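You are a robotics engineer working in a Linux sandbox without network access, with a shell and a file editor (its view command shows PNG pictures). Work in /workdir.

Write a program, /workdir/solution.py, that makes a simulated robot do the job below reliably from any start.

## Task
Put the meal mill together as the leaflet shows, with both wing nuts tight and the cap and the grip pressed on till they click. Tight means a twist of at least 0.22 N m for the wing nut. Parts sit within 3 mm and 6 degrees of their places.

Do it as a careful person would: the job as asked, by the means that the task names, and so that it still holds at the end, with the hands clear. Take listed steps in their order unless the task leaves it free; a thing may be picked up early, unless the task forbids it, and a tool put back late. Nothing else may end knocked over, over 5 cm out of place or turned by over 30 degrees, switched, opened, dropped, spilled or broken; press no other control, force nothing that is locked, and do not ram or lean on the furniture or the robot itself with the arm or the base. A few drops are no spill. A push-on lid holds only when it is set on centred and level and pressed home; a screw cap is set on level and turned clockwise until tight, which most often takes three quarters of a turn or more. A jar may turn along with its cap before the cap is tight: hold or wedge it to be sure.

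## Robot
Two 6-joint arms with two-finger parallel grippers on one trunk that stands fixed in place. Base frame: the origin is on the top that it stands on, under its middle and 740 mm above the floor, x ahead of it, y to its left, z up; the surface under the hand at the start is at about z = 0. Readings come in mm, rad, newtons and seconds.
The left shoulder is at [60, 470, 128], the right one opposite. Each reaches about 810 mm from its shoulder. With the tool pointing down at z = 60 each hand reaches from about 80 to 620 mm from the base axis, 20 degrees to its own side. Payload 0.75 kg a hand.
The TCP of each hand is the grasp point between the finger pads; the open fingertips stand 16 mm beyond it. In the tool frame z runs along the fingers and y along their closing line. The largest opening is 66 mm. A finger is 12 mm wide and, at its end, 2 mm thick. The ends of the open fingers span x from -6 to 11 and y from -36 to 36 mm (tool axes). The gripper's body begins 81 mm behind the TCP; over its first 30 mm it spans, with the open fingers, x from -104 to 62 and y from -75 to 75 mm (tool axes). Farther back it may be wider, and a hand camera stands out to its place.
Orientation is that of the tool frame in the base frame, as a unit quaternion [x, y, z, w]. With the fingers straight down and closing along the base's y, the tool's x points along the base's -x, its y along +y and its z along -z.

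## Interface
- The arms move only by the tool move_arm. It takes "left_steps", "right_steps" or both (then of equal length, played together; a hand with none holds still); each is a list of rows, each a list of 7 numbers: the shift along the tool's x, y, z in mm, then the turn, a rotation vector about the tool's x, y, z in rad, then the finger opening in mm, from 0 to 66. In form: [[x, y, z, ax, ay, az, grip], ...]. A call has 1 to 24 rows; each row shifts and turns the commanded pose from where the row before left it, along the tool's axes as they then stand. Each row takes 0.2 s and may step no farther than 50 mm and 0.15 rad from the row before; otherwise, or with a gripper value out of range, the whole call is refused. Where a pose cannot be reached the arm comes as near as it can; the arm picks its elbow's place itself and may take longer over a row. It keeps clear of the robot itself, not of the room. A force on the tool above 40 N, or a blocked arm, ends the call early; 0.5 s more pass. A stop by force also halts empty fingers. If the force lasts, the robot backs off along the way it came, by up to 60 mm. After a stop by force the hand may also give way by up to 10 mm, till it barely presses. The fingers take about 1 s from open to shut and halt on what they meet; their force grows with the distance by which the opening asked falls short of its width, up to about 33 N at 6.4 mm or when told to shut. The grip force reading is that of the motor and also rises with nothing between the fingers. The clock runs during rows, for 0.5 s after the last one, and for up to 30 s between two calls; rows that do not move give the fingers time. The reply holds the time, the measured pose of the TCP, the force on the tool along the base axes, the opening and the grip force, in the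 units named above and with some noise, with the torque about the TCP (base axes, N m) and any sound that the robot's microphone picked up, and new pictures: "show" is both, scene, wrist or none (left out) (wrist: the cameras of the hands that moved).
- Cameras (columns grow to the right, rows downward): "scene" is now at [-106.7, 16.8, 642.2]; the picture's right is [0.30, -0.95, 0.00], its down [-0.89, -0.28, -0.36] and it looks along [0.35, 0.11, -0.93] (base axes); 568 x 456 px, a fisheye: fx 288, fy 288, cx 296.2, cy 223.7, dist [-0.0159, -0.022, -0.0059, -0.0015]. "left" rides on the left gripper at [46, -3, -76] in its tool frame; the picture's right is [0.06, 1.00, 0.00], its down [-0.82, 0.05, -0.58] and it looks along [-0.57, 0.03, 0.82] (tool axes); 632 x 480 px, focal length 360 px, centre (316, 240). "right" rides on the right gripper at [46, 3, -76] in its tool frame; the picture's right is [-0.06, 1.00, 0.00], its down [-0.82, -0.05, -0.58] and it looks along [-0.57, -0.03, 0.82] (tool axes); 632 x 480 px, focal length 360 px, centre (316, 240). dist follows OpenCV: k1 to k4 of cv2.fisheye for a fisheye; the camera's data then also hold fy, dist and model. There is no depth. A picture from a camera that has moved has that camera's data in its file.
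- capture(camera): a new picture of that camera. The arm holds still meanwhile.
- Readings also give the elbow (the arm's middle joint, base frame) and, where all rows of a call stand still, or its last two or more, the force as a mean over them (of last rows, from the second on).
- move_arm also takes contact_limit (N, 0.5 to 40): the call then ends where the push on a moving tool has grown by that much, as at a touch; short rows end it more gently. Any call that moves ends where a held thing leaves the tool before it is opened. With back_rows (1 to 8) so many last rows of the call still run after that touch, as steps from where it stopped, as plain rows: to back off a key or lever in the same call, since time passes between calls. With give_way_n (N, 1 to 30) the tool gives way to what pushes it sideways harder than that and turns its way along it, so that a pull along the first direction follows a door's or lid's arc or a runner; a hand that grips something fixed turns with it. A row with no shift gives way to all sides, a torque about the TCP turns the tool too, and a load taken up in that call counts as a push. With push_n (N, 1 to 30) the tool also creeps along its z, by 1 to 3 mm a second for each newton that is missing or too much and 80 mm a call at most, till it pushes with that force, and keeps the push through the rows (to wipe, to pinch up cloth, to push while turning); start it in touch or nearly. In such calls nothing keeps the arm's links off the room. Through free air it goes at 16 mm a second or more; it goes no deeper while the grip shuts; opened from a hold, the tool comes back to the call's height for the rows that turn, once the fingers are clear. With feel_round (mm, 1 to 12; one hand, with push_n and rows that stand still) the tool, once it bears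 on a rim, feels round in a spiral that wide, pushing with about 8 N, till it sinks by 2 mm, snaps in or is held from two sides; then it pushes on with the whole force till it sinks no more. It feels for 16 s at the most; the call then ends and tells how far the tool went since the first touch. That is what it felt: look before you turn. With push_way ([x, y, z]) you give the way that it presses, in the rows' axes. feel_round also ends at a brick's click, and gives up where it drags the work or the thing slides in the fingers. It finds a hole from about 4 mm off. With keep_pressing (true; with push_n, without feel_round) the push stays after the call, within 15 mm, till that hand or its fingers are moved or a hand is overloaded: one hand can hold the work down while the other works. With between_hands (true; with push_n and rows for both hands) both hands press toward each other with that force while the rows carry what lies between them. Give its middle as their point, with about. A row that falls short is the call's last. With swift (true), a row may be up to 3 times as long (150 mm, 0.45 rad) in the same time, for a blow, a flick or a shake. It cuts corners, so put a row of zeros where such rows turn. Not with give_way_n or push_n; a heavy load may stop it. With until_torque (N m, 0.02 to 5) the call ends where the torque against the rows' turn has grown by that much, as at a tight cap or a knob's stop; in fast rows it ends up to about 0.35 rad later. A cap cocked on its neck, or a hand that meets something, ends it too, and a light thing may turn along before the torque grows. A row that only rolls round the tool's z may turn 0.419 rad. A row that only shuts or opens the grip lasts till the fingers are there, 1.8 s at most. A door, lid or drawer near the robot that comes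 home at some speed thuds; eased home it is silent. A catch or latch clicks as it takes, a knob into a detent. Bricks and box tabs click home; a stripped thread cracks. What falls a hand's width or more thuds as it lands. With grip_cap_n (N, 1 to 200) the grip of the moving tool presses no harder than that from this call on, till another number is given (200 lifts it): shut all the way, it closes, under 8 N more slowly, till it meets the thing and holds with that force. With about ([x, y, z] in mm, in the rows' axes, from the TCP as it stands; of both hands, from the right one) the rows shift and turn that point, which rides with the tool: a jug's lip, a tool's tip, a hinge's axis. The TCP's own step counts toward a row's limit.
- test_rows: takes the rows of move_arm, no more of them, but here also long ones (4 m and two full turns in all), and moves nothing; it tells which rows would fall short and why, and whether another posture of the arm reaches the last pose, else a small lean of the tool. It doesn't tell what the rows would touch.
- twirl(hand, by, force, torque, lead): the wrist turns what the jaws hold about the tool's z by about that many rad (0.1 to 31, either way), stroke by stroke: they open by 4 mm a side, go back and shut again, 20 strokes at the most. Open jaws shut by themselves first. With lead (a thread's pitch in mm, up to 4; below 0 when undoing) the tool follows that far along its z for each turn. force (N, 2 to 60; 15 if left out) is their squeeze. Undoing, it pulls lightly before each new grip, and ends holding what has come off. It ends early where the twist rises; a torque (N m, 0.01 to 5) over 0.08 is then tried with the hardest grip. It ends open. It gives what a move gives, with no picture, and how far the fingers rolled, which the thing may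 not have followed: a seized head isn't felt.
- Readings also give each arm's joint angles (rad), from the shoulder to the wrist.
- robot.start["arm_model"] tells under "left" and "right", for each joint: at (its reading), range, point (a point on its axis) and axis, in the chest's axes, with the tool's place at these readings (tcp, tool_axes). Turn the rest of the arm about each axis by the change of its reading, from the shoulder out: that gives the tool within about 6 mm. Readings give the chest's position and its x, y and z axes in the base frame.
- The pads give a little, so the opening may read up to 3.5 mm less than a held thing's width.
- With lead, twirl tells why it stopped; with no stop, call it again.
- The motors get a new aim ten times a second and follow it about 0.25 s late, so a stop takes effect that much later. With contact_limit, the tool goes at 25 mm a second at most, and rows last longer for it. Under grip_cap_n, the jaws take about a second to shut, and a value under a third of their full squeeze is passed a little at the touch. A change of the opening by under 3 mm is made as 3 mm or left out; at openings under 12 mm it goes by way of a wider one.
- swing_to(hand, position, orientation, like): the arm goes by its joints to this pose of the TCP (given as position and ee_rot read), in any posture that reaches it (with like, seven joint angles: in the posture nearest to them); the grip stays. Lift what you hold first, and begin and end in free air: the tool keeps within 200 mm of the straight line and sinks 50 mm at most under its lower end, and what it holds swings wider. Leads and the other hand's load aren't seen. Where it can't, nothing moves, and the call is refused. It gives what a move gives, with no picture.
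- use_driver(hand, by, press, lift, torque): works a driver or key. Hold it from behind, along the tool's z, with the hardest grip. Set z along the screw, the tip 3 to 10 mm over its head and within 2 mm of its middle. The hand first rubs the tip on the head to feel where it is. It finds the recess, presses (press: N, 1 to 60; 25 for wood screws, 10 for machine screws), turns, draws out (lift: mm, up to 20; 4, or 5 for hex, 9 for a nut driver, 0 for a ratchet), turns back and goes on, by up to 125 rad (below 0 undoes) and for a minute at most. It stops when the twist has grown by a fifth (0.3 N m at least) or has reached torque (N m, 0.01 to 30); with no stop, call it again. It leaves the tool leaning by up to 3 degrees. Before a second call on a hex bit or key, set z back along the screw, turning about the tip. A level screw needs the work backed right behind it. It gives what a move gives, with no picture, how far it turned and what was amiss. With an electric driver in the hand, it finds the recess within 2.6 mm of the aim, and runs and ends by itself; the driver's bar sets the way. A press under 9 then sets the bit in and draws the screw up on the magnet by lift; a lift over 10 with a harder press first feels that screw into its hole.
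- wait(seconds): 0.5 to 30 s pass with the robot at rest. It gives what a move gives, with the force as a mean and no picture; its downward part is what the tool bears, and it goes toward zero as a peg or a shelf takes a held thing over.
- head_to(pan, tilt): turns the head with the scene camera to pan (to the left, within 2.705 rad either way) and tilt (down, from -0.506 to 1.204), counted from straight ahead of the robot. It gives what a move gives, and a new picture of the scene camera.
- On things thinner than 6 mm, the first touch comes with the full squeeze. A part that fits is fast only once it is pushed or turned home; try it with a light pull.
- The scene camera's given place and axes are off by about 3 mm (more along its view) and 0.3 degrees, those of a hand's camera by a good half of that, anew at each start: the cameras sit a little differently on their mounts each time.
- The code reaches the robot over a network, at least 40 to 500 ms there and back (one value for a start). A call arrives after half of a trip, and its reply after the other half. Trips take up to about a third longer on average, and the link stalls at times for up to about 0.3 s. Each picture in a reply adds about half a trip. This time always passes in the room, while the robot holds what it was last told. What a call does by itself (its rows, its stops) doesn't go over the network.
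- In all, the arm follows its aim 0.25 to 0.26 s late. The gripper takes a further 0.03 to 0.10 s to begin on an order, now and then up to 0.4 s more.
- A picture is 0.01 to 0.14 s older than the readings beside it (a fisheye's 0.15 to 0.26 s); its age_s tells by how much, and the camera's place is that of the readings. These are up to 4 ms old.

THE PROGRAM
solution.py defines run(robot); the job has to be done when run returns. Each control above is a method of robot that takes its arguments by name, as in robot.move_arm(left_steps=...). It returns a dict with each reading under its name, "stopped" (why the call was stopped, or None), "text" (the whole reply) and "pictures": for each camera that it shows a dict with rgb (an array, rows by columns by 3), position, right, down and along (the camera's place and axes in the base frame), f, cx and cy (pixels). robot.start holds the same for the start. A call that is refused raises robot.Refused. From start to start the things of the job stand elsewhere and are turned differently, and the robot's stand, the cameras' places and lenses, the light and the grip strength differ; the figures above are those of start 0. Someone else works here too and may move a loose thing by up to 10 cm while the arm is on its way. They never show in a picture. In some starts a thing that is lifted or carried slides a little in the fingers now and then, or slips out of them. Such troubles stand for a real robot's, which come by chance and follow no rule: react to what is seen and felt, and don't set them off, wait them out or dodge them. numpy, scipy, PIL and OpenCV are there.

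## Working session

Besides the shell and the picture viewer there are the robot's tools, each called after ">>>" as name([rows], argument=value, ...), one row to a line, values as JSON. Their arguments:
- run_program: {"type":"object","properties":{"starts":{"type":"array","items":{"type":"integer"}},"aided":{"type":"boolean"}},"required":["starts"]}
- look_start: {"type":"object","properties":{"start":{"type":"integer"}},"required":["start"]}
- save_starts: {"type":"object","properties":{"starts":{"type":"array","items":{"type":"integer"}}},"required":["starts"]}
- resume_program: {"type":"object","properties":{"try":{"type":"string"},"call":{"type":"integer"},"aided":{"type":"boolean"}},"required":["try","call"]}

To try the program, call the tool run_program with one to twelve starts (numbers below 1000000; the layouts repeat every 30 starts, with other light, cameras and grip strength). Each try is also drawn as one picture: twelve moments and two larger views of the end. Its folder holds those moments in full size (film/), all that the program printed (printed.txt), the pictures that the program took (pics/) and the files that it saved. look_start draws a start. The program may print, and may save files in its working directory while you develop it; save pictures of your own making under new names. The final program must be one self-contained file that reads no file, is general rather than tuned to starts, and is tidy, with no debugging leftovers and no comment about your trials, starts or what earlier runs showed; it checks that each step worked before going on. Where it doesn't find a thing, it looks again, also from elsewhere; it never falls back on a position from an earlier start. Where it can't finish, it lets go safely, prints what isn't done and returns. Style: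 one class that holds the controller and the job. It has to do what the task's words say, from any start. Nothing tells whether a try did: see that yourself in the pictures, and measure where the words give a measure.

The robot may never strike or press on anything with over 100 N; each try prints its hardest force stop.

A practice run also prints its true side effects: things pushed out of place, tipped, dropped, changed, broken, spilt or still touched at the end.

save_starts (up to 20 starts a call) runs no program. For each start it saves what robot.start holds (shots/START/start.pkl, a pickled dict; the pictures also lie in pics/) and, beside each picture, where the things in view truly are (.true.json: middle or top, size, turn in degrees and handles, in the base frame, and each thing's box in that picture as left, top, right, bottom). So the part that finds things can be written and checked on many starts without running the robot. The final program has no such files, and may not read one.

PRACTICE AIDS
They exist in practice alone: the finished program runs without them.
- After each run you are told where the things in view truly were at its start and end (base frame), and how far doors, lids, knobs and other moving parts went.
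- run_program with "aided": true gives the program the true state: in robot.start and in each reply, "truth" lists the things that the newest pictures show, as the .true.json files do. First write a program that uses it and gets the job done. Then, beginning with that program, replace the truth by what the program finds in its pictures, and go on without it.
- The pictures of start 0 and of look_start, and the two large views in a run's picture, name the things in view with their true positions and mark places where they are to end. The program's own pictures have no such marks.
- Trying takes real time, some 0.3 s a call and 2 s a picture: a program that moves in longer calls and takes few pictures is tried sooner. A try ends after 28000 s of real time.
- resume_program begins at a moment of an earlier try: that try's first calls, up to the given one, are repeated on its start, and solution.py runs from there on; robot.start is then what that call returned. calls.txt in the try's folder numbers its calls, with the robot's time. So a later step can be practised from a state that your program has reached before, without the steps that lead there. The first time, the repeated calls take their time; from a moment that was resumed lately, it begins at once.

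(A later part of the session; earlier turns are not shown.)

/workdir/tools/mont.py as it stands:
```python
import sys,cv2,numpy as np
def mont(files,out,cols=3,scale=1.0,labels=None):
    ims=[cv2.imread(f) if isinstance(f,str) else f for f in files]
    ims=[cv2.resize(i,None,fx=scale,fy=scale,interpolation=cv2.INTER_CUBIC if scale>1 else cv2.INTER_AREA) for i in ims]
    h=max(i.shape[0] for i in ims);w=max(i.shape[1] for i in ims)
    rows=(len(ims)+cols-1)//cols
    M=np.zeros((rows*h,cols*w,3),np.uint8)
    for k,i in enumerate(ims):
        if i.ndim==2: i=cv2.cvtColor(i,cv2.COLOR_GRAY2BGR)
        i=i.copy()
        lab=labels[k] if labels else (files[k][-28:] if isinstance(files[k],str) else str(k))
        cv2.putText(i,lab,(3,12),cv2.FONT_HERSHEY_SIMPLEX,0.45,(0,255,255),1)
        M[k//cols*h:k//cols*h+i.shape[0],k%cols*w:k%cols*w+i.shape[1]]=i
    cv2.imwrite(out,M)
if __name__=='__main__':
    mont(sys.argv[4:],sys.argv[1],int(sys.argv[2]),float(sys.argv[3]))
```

```bash
cd /workdir && ls -la . tools runs && cat lib1.py
```

```text
.:
total 104
drwxr-xr-x  9 agent agent  4096 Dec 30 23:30 .
drwxr-xr-x 22 root  root   4096 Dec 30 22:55 ..
drwxr-xr-x  2 agent agent  4096 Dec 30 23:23 __pycache__
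-rw-r--r--  1 agent agent  2069 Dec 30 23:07 lib0.py
-rw-r--r--  1 agent agent  4206 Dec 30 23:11 lib1.py
-rw-r--r--  1 agent agent   833 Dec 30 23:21 mill_d.pkl
drwxr-xr-x  2 agent agent  4096 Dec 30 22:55 pics
-rw-r--r--  1 agent agent 33104 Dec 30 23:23 ramp_out.pkl
drwxr-xr-x 12 agent agent  4096 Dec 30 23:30 runs
drwxr-xr-x 32 agent agent  4096 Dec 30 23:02 shots
-rw-r--r--  1 agent agent  1621 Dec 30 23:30 solution.py
drwxr-xr-x  3 agent agent  4096 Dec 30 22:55 start0
drwxr-xr-x  3 agent agent  4096 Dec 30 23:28 tools
drwxr-xr-x  2 agent agent  4096 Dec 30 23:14 view
-rw-r--r--  1 agent agent  9391 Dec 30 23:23 vis1.py

runs:
total 48
drwxr-xr-x 12 agent agent 4096 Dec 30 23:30 .
drwxr-xr-x  9 agent agent 4096 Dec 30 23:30 ..
drwxr-xr-x  3 agent agent 4096 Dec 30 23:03 003_start2
drwxr-xr-x  4 agent agent 4096 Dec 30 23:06 004_start2
drwxr-xr-x  4 agent agent 4096 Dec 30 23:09 005_start2
drwxr-xr-x  4 agent agent 4096 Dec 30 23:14 006_start2
drwxr-xr-x  4 agent agent 4096 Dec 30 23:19 007_start2
drwxr-xr-x  4 agent agent 4096 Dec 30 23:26 008_start12
drwxr-xr-x  4 agent agent 4096 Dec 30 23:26 008_start2
drwxr-xr-x  4 agent agent 4096 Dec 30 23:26 008_start7
drwxr-xr-x  4 agent agent 4096 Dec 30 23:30 009_start2
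drwxr-xr-x  4 agent agent 4096 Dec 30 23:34 010_start2

tools:
total 72
drwxr-xr-x 3 agent agent 4096 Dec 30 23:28 .
drwxr-xr-x 9 agent agent 4096 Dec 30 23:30 ..
drwxr-xr-x 2 agent agent 4096 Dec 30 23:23 __pycache__
-rw-r--r-- 1 agent agent  667 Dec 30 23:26 cal1.py
-rw-r--r-- 1 agent agent 1857 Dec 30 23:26 cal2.py
-rw-r--r-- 1 agent agent  393 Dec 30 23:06 crop.py
-rw-r--r-- 1 agent agent 1843 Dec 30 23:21 dimfit.py
-rw-r--r-- 1 agent agent  949 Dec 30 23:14 fric.py
-rw-r--r-- 1 agent agent  977 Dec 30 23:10 kin_test.py
-rw-r--r-- 1 agent agent 2752 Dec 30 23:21 mill0.py
-rw-r--r-- 1 agent agent 2134 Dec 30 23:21 mill1.py
-rw-r--r-- 1 agent agent  702 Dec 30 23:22 mill2.py
-rw-r--r-- 1 agent agent  276 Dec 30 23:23 mill3.py
-rw-r--r-- 1 agent agent  880 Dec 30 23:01 mont.py
-rw-r--r-- 1 agent agent  458 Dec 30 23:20 ramp.py
-rw-r--r-- 1 agent agent  905 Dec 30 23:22 ramp2.py
-rw-r--r-- 1 agent agent  445 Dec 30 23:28 rep.py
-rw-r--r-- 1 agent agent  545 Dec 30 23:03 tab.py
import numpy as np, cv2, pickle, os, time
from scipy.spatial.transform import Rotation as Rot
np.set_printoptions(precision=2,suppress=True,linewidth=200)
SIDE={'left':-1.0,'right':1.0}
UPPER,BEND,FORE,HAND=305.88,0.19595,300.0,199.75
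LIM=np.array([[-3.054,3.054],[-1.815,1.2217],[0.035,3.106],[-3.054,3.054],[-1.8326,2.199],[-3.054,3.054]])
def rx(a): c,s=np.cos(a),np.sin(a); return np.array([[1,0,0],[0,c,-s],[0,s,c]])
def ry(a): c,s=np.cos(a),np.sin(a); return np.array([[c,0,s],[0,1,0],[-s,0,c]])
def rz(a): c,s=np.cos(a),np.sin(a); return np.array([[c,-s,0],[s,c,0],[0,0,1]])
def frame(R=None,p=(0,0,0)):
    T=np.eye(4)
    if R is not None:T[:3,:3]=R
    T[:3,3]=p; return T
inv=np.linalg.inv
def rotvec(R): return Rot.from_matrix(R[:3,:3]).as_rotvec()
def expm(v): return Rot.from_rotvec(v).as_matrix()
def shoulder(h): return np.array([60,-470*SIDE[h],128.])
def chain(h,q):
    s=SIDE[h];R0=rz(s*q[0]);S=shoulder(h)
    E=S+R0@ry(q[1]+BEND)@[0,0,UPPER]
    R1=R0@ry(q[1]+q[2]-np.pi/2);W=E+R1[:,0]*FORE
    R2=R1@rx(s*q[3]);R=R2@ry(q[4])@rx(s*q[5])@ry(np.pi/2)
    return frame(R,W+R[:,2]*HAND),np.array([S,S,E,W,W,W]),np.array([[0,0,s],R0[:,1],R0[:,1],s*R1[:,0],R2[:,1],s*R[:,2]])
def fk(h,q): return chain(h,q)[0]
def ik(h,T,near=None):
    s=SIDE[h];d=T[:3,3]-T[:3,2]*HAND-shoulder(h)
    phi=np.arctan2(d[1],d[0]);r=np.hypot(d[0],d[1]);D=np.hypot(r,d[2])
    if D>UPPER+FORE-1e-6: return None
    a=np.arccos((UPPER**2+D*D-FORE**2)/(2*UPPER*D));b=np.arccos((UPPER**2+FORE**2-D*D)/(2*UPPER*FORE))
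    q1=np.arctan2(r,d[2])-a-BEND;q2=np.pi-b+BEND
    M=(rz(phi)@ry(q1+q2-np.pi/2)).T@T[:3,:3]@ry(-np.pi/2)
    out=[]
    for g in(1,-1):
        out.append(np.array([s*phi,q1,q2,s*np.arctan2(g*M[1,0],-g*M[2,0]),g*np.arccos(np.clip(M[0,0],-1,1)),s*np.arctan2(g*M[0,1],g*M[0,2])]))
    if near is None: return out[0]
    return min(out,key=lambda q:np.abs(q-near).sum())
def okq(q,m=0.03): return q is not None and (q>LIM[:,0]+m).all() and (q<LIM[:,1]-m).all()
def down(yaw=0,pitch=0):
    return rz(np.radians(yaw))@ry(-np.radians(pitch))@np.diag([-1.,1,-1])
def camview(h,target,dist,yaw,elev):
    R=down(yaw,55-elev)
    c=np.array([46,3*SIDE[h],-76.]); a=np.array([-0.57,-0.03*SIDE[h],0.82])
    return frame(R,np.array(target)-R@(c+a*dist))
def readT(r,h): return frame(Rot.from_quat(r[h+'_ee_rot']).as_matrix(),r[h+'_position'])
def readq(r,h): return np.delete(np.array(r[h+'_joint angles']),2)
def camT(p): return frame(np.array([p['right'],p['down'],p['along']]).T,p['position'])
class B:
    def __init__(s,robot):
        s.r=robot; s.last=robot.start; s.cmd={}; s.grip={}; s.log=[];s.verbose=True
        for h in('left','right'):
            s.cmd[h]=readT(s.last,h); s.grip[h]=66
    def go(s,h,T,grip=None,step=30,show=None,hold=0,n=None,**kw):
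        T0=s.cmd[h]
        if grip is not None:s.grip[h]=grip
        rv=rotvec(inv(T0)@T);d=T[:3,3]-T0[:3,3]
        n=n or int(max(1,np.ceil(np.linalg.norm(d)/step),np.ceil(np.linalg.norm(rv)/0.14)))
        rows=[];Rc=T0[:3,:3];q=readq(s.last,h)
        for i in range(n):
            rows.append([*(Rc.T@d/n),*(rv/n),s.grip[h]]); Rc=Rc@expm(rv/n)
            q=ik(h,frame(Rc,T0[:3,3]+d*(i+1)/n),q)
            if not okq(q): print('UNREACHABLE',h,T[:3,3],q); return None
        rows+= [[0]*6+[s.grip[h]]]*hold
        rows=[[float(v) for v in r] for r in rows]
        s.cmd[h]=T
        while rows:
            c,rows=rows[:24],rows[24:]
            a=dict(kw)
            if show and not rows:a['show']=show
            s.last=s.r.move_arm(**{h+'_steps':c},**a)
            if s.last['stopped'] or 'out of reach' in s.last['text']:
                print('STOP',s.last['text'].split('\n')[-3:]); s.cmd[h]=readT(s.last,h); break
        M=readT(s.last,h)
        if s.verbose: print(h,'t',s.last['clock'],'cmd',T[:3,3],'err',M[:3,3]-T[:3,3],'rot',np.degrees(rotvec(M@inv(T))),'F',s.last[h+'_wrist_force'],'op',s.last[h+'_opening'])
        s.rec(hand=h,cmd=T)
        return s.last
    def rec(s,r=None,**k):
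        r=dict(r or s.last);r.update(k);s.log.append(r)
    def cap(s,c,**k):
        r=s.r.capture(camera=c); s.rec(r,**k); return r
    def dump(s,name='log.pkl'):
        pickle.dump([s.r.start]+s.log,open(name,'wb'))
```

```bash
cd /workdir && cat vis1.py && cat tools/mill1.py tools/dimfit.py
```

```text
from lib1 import *
from types import SimpleNamespace as NS
def circle(r,z,n=32,c=(0,0)):
    a=(np.arange(n)+0)*2*np.pi/n
    r=r*(1+(np.pi/n)**2/3)
    return np.c_[c[0]+r*np.cos(a),c[1]+r*np.sin(a),np.full(n,float(z))]
def square(w,z,n=32):
    a=np.arange(n)*2*np.pi/n
    r=w/2/np.maximum(abs(np.cos(a)),abs(np.sin(a)))
    return np.c_[r*np.cos(a),r*np.sin(a),np.full(n,float(z))]
def lathe(profile,n=32,c=(0,0)): return np.array([circle(r,z,n,c) for r,z in profile])
def prism(poly,z0,z1):
    p=np.array(poly,float);m=np.broadcast_to(p.mean(0),p.shape)
    return np.array([np.c_[a,np.full(len(p),float(z))] for a,z in((m,z0),(p,z0),(p,z1),(m,z1))])
def box(x0,x1,y0,y1,z0,z1): return prism([(x0,y0),(x1,y0),(x1,y1),(x0,y1)],z0,z1)
def disc(r,z,c=(0,0),n=24):
    "a round mark on an upward face, such as the mouth of a hole"
    return lathe([(r,z-0.2),(r,z+0.01),(0,z+0.01)],n,c)
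def placed(T,g): return g@T[:3,:3].T+T[:3,3]
def solid(*lofts):
    V=[];tri=[];E=[];N=[];o=0;P=[]
    for li,g in enumerate(lofts):
        k,n=g.shape[:2];idx=o+np.arange(k*n).reshape(k,n);nx=np.roll(idx,-1,1);gx=np.roll(g,-1,1)
        fn=np.cross(gx[1:]-g[:-1],g[1:]-gx[:-1]);fn/=np.linalg.norm(fn,axis=2,keepdims=True)+1e-12
        tri+=[np.stack([idx[:-1],nx[:-1],nx[1:]],-1).reshape(-1,3),np.stack([idx[:-1],nx[1:],idx[1:]],-1).reshape(-1,3)]
        E+=[np.stack([idx[:-1],idx[1:]],-1).reshape(-1,2),np.stack([idx[1:-1],nx[1:-1]],-1).reshape(-1,2)]
        N+=[np.stack([np.roll(fn,1,1),fn],2).reshape(-1,2,3),np.stack([fn[:-1],fn[1:]],2).reshape(-1,2,3)]
        if np.allclose(g[0],g[-1]): E.append(np.c_[idx[0],nx[0]]);N.append(np.stack([fn[-1],fn[0]],1))
        V.append(g.reshape(-1,3));o+=k*n
    V,tri,E,N=map(np.concatenate,(V,tri,E,N))
    area=np.linalg.norm(np.cross(V[tri[:,1]]-V[tri[:,0]],V[tri[:,2]]-V[tri[:,0]]),axis=1)
    cos=(N[:,0]*N[:,1]).sum(1)
    keep=(np.linalg.norm(V[E[:,0]]-V[E[:,1]],axis=1)>1e-6)&(cos<0.99999)&(np.abs(N).sum(2).min(1)>0.5)
    return NS(V=V,tri=tri[area>1e-6],E=E[keep],N=N[keep],sharp=cos[keep]<0.8)
def view(p):
    img=cv2.GaussianBlur(p['rgb'].astype(np.float32),(0,0),0.7)
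    return NS(img=img,rgb=p['rgb'],f=p['f'],c=np.array([p['cx'],p['cy']])-0.5,T=camT(p),dist=p.get('dist'))
def project(v,P):
    if v.dist is None: return P[...,:2]/P[...,2:]*v.f+v.c
    r=np.linalg.norm(P[...,:2],axis=-1,keepdims=True)+1e-9;t=np.arctan2(r,P[...,2:])
    return P[...,:2]/r*t*(1+sum(k*t**(2*i+2) for i,k in enumerate(v.dist)))*v.f+v.c
def facing(m,T):
    t=placed(T,m.V)[m.tri]
    t=t[(np.cross(t[:,1]-t[:,0],t[:,2]-t[:,0])*t[:,0]).sum(1)<0]
    return t[t[:,:,2].min(1)>1]
def hidden(P,tris,slack=0.7):
    u=P[:,:2]/P[:,2:];a=tris[:,:,:2]/tris[:,:,2:];lo,hi=a.min(1),a.max(1)
    i,j=np.nonzero((u[:,None,0]>lo[:,0])&(u[:,None,0]<hi[:,0])&(u[:,None,1]>lo[:,1])&(u[:,None,1]<hi[:,1]))
    d=a[j]-u[i,None];w=d[:,[1,2,0],0]*d[:,[2,0,1],1]-d[:,[1,2,0],1]*d[:,[2,0,1],0]
    w/=w.sum(1,keepdims=True)-1e-18
    z=1/((w/tris[j,:,2]).sum(1)+1e-12)
    out=np.zeros(len(P),bool);out[i[(w.min(1)>=0)&(z<P[i,2]-slack)]]=True
    return out
def outline(v,m,T,others=(),step=3.0):
    "visible edge points of model m at camera-frame pose T: (edge index, t)"
    eye=inv(T)[:3,3];a,b=m.V[m.E[:,0]],m.V[m.E[:,1]]
    front=(m.N*(eye-a)[:,None]).sum(2)>0
    rim=front[:,0]!=front[:,1]
    e=np.nonzero((rim|(m.sharp&front.all(1)))&(placed(T,a)[:,2]>5)&(placed(T,b)[:,2]>5))[0]
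    L=np.minimum(np.linalg.norm(project(v,placed(T,a[e]))-project(v,placed(T,b[e])),axis=1),900)/step
    cum=np.cumsum(L);s=np.arange(0.5,cum[-1] if len(cum) else 0);k=np.searchsorted(cum,s)
    t=1-(cum[k]-s)/L[k];e=e[k]
    P=placed(T,a[e]+(b[e]-a[e])*t[:,None]);u=project(v,P)
    ok=(u>3).all(1)&(u<np.array(v.img.shape[1::-1])-4).all(1)
    e,t,P=e[ok],t[ok],P[ok]
    ok=~hidden(P,np.concatenate([facing(m,T),*others]))
    e,t=e[ok],t[ok]
    return NS(p=a[e]+(b[e]-a[e])*t[:,None],d=(b[e]-a[e])/np.linalg.norm(b[e]-a[e],axis=1,keepdims=True),e=e,t=t,rim=rim[e])
def sample(v,u):
    u=u.astype(np.float32)
    return cv2.remap(v.img,u[...,0],u[...,1],cv2.INTER_LINEAR,borderMode=cv2.BORDER_REPLICATE)
def probe(v,o,T,reach):
    "edge strength along each point's normal"
    u=project(v,placed(T,o.p));t=project(v,placed(T,o.p+0.1*o.d))-u;t/=np.linalg.norm(t,axis=1,keepdims=True)+1e-12
    n=np.c_[-t[:,1],t[:,0]];s=np.arange(-reach-1,reach+1.01,0.5)
    line=u[:,None]+s[:,None]*n[:,None]
    c=sum(sample(v,line+k*t[:,None]) for k in(-1.5,0,1.5))/3
    g=np.linalg.norm(c[:,2:]-c[:,:-2],axis=2)/(0.5*(c[:,2:]+c[:,:-2]).mean(2)+40)*100
    return u,n,s[1:-1],g
def match(v,o,T,reach):
    u,n,s,g=probe(v,o,T,reach)
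    peak=(g[:,1:-1]>=g[:,:-2])&(g[:,1:-1]>g[:,2:])
    sc=peak*np.sqrt(g[:,1:-1])*np.exp(-0.5*(s[1:-1]/(0.6*reach))**2)
    k=sc.argmax(1)+1;i=np.arange(len(k));a,b,c=g[i,k-1],g[i,k],g[i,k+1]
    off=s[k]+0.25*(a-c)/np.minimum(a-2*b+c,-1e-6)
    w=np.clip((b-2.5)/8,0,1)*(sc.max(1)>0)
    return u+np.clip(off,-reach,reach)[:,None]*n,n,w
def nudge(x): return frame(expm(x[3:]),x[:3])
def fit(v,m,T,others=(),reaches=(12,8,5,3,2),sig=(10,10,10,.1,.1,.1),T0=None):
    "refine camera-frame pose T of model m; sig: prior about T0 in the model's own axes"
    T0=T if T0 is None else T0
    W=np.diag(1/np.square(sig))
    for reach in reaches:
        o=outline(v,m,T,others)
        if len(o.p)<8: return T,0,0
        goal,n,w=match(v,o,T,reach)
        for it in range(4):
            r=((project(v,placed(T,o.p))-goal)*n).sum(1)
            J=np.stack([(((project(v,placed(T@nudge(x),o.p))-goal)*n).sum(1)-r)/x.sum() for x in np.diag([.01]*3+[1e-4]*3)],1)
            c=max(0.5,reach*0.25);ww=w/(1+(r/c)**2)**2/c**2
            D=inv(T0)@T;x0=np.r_[D[:3,3],rotvec(D)]
            T=T@nudge(-np.linalg.solve(J.T@(J*ww[:,None])+W,J.T@(ww*r)+W@x0))
    return T,(w*(abs(r)<0.8)).mean(),len(r)
def draw(v,items,s=2,crop=None,gam=0.75):
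    im=cv2.resize((255*(v.rgb[:,:,::-1]/255)**gam).astype(np.uint8),None,fx=s,fy=s,interpolation=cv2.INTER_CUBIC)
    allu=[]
    for it in items:
        m,T=it[:2];o=outline(v,m,T,it[2] if len(it)>2 else (),step=6/s)
        u=project(v,placed(T,o.p));allu.append(u)
        for x,y in (u+0.5)*s-0.5: cv2.circle(im,(int(x*16),int(y*16)),10,(0,255,0),-1,cv2.LINE_AA,4)
    if crop:
        u=np.concatenate(allu)
        if len(u):
            c=((u.min(0)+u.max(0))/2*s).astype(int);x0=int(np.clip(c[0]-crop//2,0,im.shape[1]-crop));y0=int(np.clip(c[1]-crop//2,0,im.shape[0]-crop));im=im[y0:y0+crop,x0:x0+crop]
        else: im=im[:crop,:crop]
    return np.ascontiguousarray(im[::-1,::-1])
def fingers(opening,grow=1.0):
    out=[]
    for s in(-1,1):
        rings=[]
        for z,x0,x1,y0,y1 in((-74,-20,20,5,22),(-54,-28,25,4,21),(-44,-26,27,3,21),(-34,-21,21,2.5,19),(16,-2,9,0,1.5)):
            y0,y1=sorted((s*(opening/2+y0),s*(opening/2+y1)))
            rings.append(box(x0-grow,x1+grow,y0-grow,y1+grow,0,z+(grow if z>0 else 0))[2])
        g=np.array(rings);cap=lambda r:np.broadcast_to(r.mean(0),r.shape)[None]
        out.append(np.concatenate([cap(g[0]),g,cap(g[-1])]))
    return solid(*out)
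def slopes(v):
    if not hasattr(v,'grad'):
        gx=cv2.Sobel(v.img,cv2.CV_32F,1,0)/8;gy=cv2.Sobel(v.img,cv2.CV_32F,0,1)/8;k=100/(v.img.mean(2)+40)
        xx,xy,yy=(gx*gx).sum(2),(gx*gy).sum(2),(gy*gy).sum(2)
        mag=np.sqrt(xx+yy)*k;w=np.clip((mag-2.5)/10,0,1)/(np.hypot(xx-yy,2*xy)+1e-6)
        v.grad=cv2.GaussianBlur(np.dstack([(xx-yy)*w,2*xy*w]),(0,0),1.0)
    return v.grad
def slide(v,m,T,others=(),reach=30):
    "turn the camera so that the model's edges lie best on the picture's"
    o=outline(v,m,T,others,step=4)
    if len(o.p)<8: return T,0
    u=project(v,placed(T,o.p));t=project(v,placed(T,o.p+0.1*o.d))-u;t/=np.linalg.norm(t,axis=1,keepdims=True)+1e-12
    G=cv2.copyMakeBorder(slopes(v),reach,reach,reach,reach,cv2.BORDER_CONSTANT);S=0
    for (x,y),d in zip(np.round(u).astype(int),np.c_[t[:,1]**2-t[:,0]**2,-2*t[:,0]*t[:,1]].astype(np.float32)):
        S=S+G[y:y+2*reach+1,x:x+2*reach+1]@d
    y,x=np.unravel_index(S.argmax(),S.shape)
    a=np.r_[(u.mean(0)-v.c)/v.f,1];b=a+np.array([x-reach,y-reach,0])/v.f
    return frame(expm(np.cross(a,b)/np.linalg.norm(a)/np.linalg.norm(b)))@T,S.max()/len(u)
def rays(v,u):
    d=(np.asarray(u,float)-v.c)/v.f
    if v.dist is not None:
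        r=np.linalg.norm(d,axis=-1,keepdims=True)+1e-9;t=r.copy()
        for _ in range(8): t=r/(1+sum(k*t**(2*i+2) for i,k in enumerate(v.dist)))
        d=d/r*np.tan(np.minimum(t,1.5))
    return np.concatenate([d,np.ones(d.shape[:-1]+(1,))],-1)@v.T[:3,:3].T
def ground(v,u,z=0):
    d=rays(v,u);return v.T[:3,3]+d*((z-v.T[2,3])/np.minimum(d[...,2:],-1e-6))
def find_mill(v,m):
    c=v.img+4;red=(c[...,0]>1.9*c[...,1])&(c[...,0]>1.7*c[...,2])&(c[...,0]>35)
    P=ground(v,np.dstack(np.mgrid[:c.shape[0],:c.shape[1]][::-1]),40)
    red&=(P[...,0]>100)&(P[...,0]<650)&(abs(P[...,1])<450)
    n,lab,st,cen=cv2.connectedComponentsWithStats(cv2.morphologyEx(red.astype(np.uint8),cv2.MORPH_OPEN,np.ones((5,5))))
    k=1+st[1:,4].argmax();p=ground(v,cen[k],45);best=None
    for yaw in np.radians(np.arange(-40,41,10)):
        T,s=slide(v,m,inv(v.T)@frame(rz(yaw),[p[0],p[1],0]),reach=10)
        W=v.T@T;p1=ground(v,project(v,T[:3,3]),0)
        T,q,n=fit(v,m,inv(v.T)@frame(rz(yaw),p1),reaches=(4,3,2,1.5),sig=(10,10,.01,1e-4,1e-4,.2))
        if best is None or q>best[0]: best=q,v.T@T
    return best
from dimfit import *
def arc(r0,r1,z0,z1,gap,side):
    a=np.linspace(0,1,17)[:,None];rings=[]
    for t in np.linspace(0,1,17):
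        ring=[]
        for r,z in((r0,z0),(r0,z1),(r1,z1),(r1,z0)):
            g=np.arcsin(gap/r);b=g+t*(np.pi-2*g)+side*np.pi;ring.append([r*np.cos(b),r*np.sin(b),z])
        rings.append(ring)
    g=np.array(rings)[:,::-1];cap=lambda r:np.broadcast_to(r.mean(0),r.shape)[None]
    return np.concatenate([cap(g[0]),g,cap(g[-1])])[:,::-1]
def make(d):
    top=prism([(-d.bx,-d.by),(-d.ax,-d.by),(-d.ax,-d.ay),(d.ax,-d.ay),(d.ax,-d.by),(d.bb,-d.by),(d.bb,d.by),(d.ax,d.by),(d.ax,d.ay),(-d.ax,d.ay),(-d.ax,d.by),(-d.bx,d.by)],d.az,d.bz)
    L=[box(d.xf,d.xb,-d.py,d.py,0,d.pz),box(-d.bx,d.bb,-d.by,d.by,d.oz,d.bz),box(-d.bx,d.bb,d.oy,d.by,d.pz,d.oz),box(-d.bx,d.bb,-d.by,-d.oy,d.pz,d.oz),box(-d.ax,d.ax,d.by,d.ay,d.az,d.bz),box(-d.ax,d.ax,-d.ay,-d.by,d.az,d.bz)]
    L.append(lathe([(d.ro,d.bz),(d.ro,d.nz),(d.ri,d.nz),(d.ri,d.sz),(d.rs,d.sz),(d.rs,d.bz+0.1),(d.rh,d.bz+0.1),(d.rh,d.bz+0.05)]))
    L+=[arc(d.ri,d.ro,d.nz,d.cz,d.gap,s) for s in(0,1)]
    for s in(-1,1):
        L.append(lathe([(d.pr,d.bz),(d.pr,d.tz-d.tc),(d.tr,d.tz),(0,d.tz)],16,(0,s*d.post)))
        for x in(d.sx,d.sxb): L.append(disc(d.sr,d.pz+d.sh,(x,s*d.sy),16))
    return solid(*L)
D=dict(xf=-75,xb=58,py=84,pz=6,bx=50,bb=50,by=50,bz=72,ay=86,az=48,ax=11,tz=209,oy=34,oz=46,sx=-59,sxb=44,sy=70,sr=5.5,sh=0.8,cz=95,nz=85,ro=36,ri=30,sz=78,rs=26,rh=5,gap=6,post=75,pr=5,tc=4,tr=3)
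if __name__=='__main__':
    L=pickle.load(open('runs/006_start2/log.pkl','rb'))
    ids=[i for i in range(19,38) if L[i]['pictures']];V=[view(list(L[i]['pictures'].values())[0]) for i in ids]
    m=make(NS(**D));M0=frame(rz(-0.012),[341.5,-32,-1.5]);P=[]
    for v in V:
        T,q,n=fit(v,m,inv(v.T)@M0,reaches=(20,14,10,7,5,3));P.append(T)
    d,P=dimfit(make,D,V,P,fixed=('post',),reaches=(6,5,4,3,2,2,1.5),prior=4)
    for i,v,T in zip(ids,V,P):
        W=v.T@T;print(i,W[:3,3],np.degrees(rotvec(W)))
    m=make(NS(**d))
    mont([draw(V[k],[(m,P[k])],2,640) for k in(2,6,9,8,4,13)],'view/a.png',3)
    pickle.dump(d,open('mill_d.pkl','wb'))
import sys; sys.path[:0]=['/workdir','/workdir/tools']
from vis1 import *
from mont import mont
def dimfit(make,d,views,poses,fixed=(),others=None,reaches=(4,3,2,2,1.5),prior=2.0,verbose=True):
    "views: list of view; poses: list of camera-frame poses (each free)"
    d=dict(d);d0=dict(d);names=[k for k in d if k not in fixed];nd=len(names);poses=list(poses)
    for reach in reaches:
        m=make(NS(**d));dV=[(make(NS(**{**d,k:d[k]+0.01})).V-m.V)/0.01 for k in names]
        obs=[]
        for i,(v,T) in enumerate(zip(views,poses)):
            o=outline(v,m,T,others[i] if others else (),step=2);obs.append((o,*match(v,o,T,reach)))
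        x=np.zeros(nd)
        for it in range(4):
            N=nd+6*len(views);H=np.eye(N)*1e-3;g=np.zeros(N)
            H[:nd,:nd]+=np.eye(nd)/prior**2;g[:nd]+=(x+[d[k]-d0[k] for k in names])/prior**2;rs=[]
            for i,(v,(o,goal,n,w)) in enumerate(zip(views,obs)):
                T=poses[i];E=m.E[o.e];dp=[a[E[:,0]]*(1-o.t[:,None])+a[E[:,1]]*o.t[:,None] for a in dV]
                p=o.p+sum(a*b for a,b in zip(dp,x))
                f=lambda T,p:((project(v,placed(T,p))-goal)*n).sum(1)
                r=f(T,p)
                J=np.stack([(f(T,p+0.01*a)-r)/0.01 for a in dp]+[(f(T@nudge(e),p)-r)/e.sum() for e in np.diag([.01]*3+[1e-4]*3)],1)
                c=max(0.5,reach*0.25);ww=w/(1+(r/c)**2)**2/c**2
                ix=np.r_[:nd,nd+6*i:nd+6*i+6];H[np.ix_(ix,ix)]+=J.T@(J*ww[:,None]);g[ix]+=J.T@(ww*r);rs.append((w*(abs(r)<0.6)).mean())
            s=-np.linalg.solve(H,g);x+=s[:nd]
            poses=[T@nudge(s[nd+6*i:nd+6*i+6]) for i,T in enumerate(poses)]
        for k,a in zip(names,x): d[k]+=a
    sd=np.sqrt(np.diag(np.linalg.inv(H)))[:nd]
    if verbose: print(' '.join('%s=%.2f(%.2f)'%(k,d[k],s) for k,s in zip(names,sd)));print('inl',np.round(rs,2))
    return d,poses
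```

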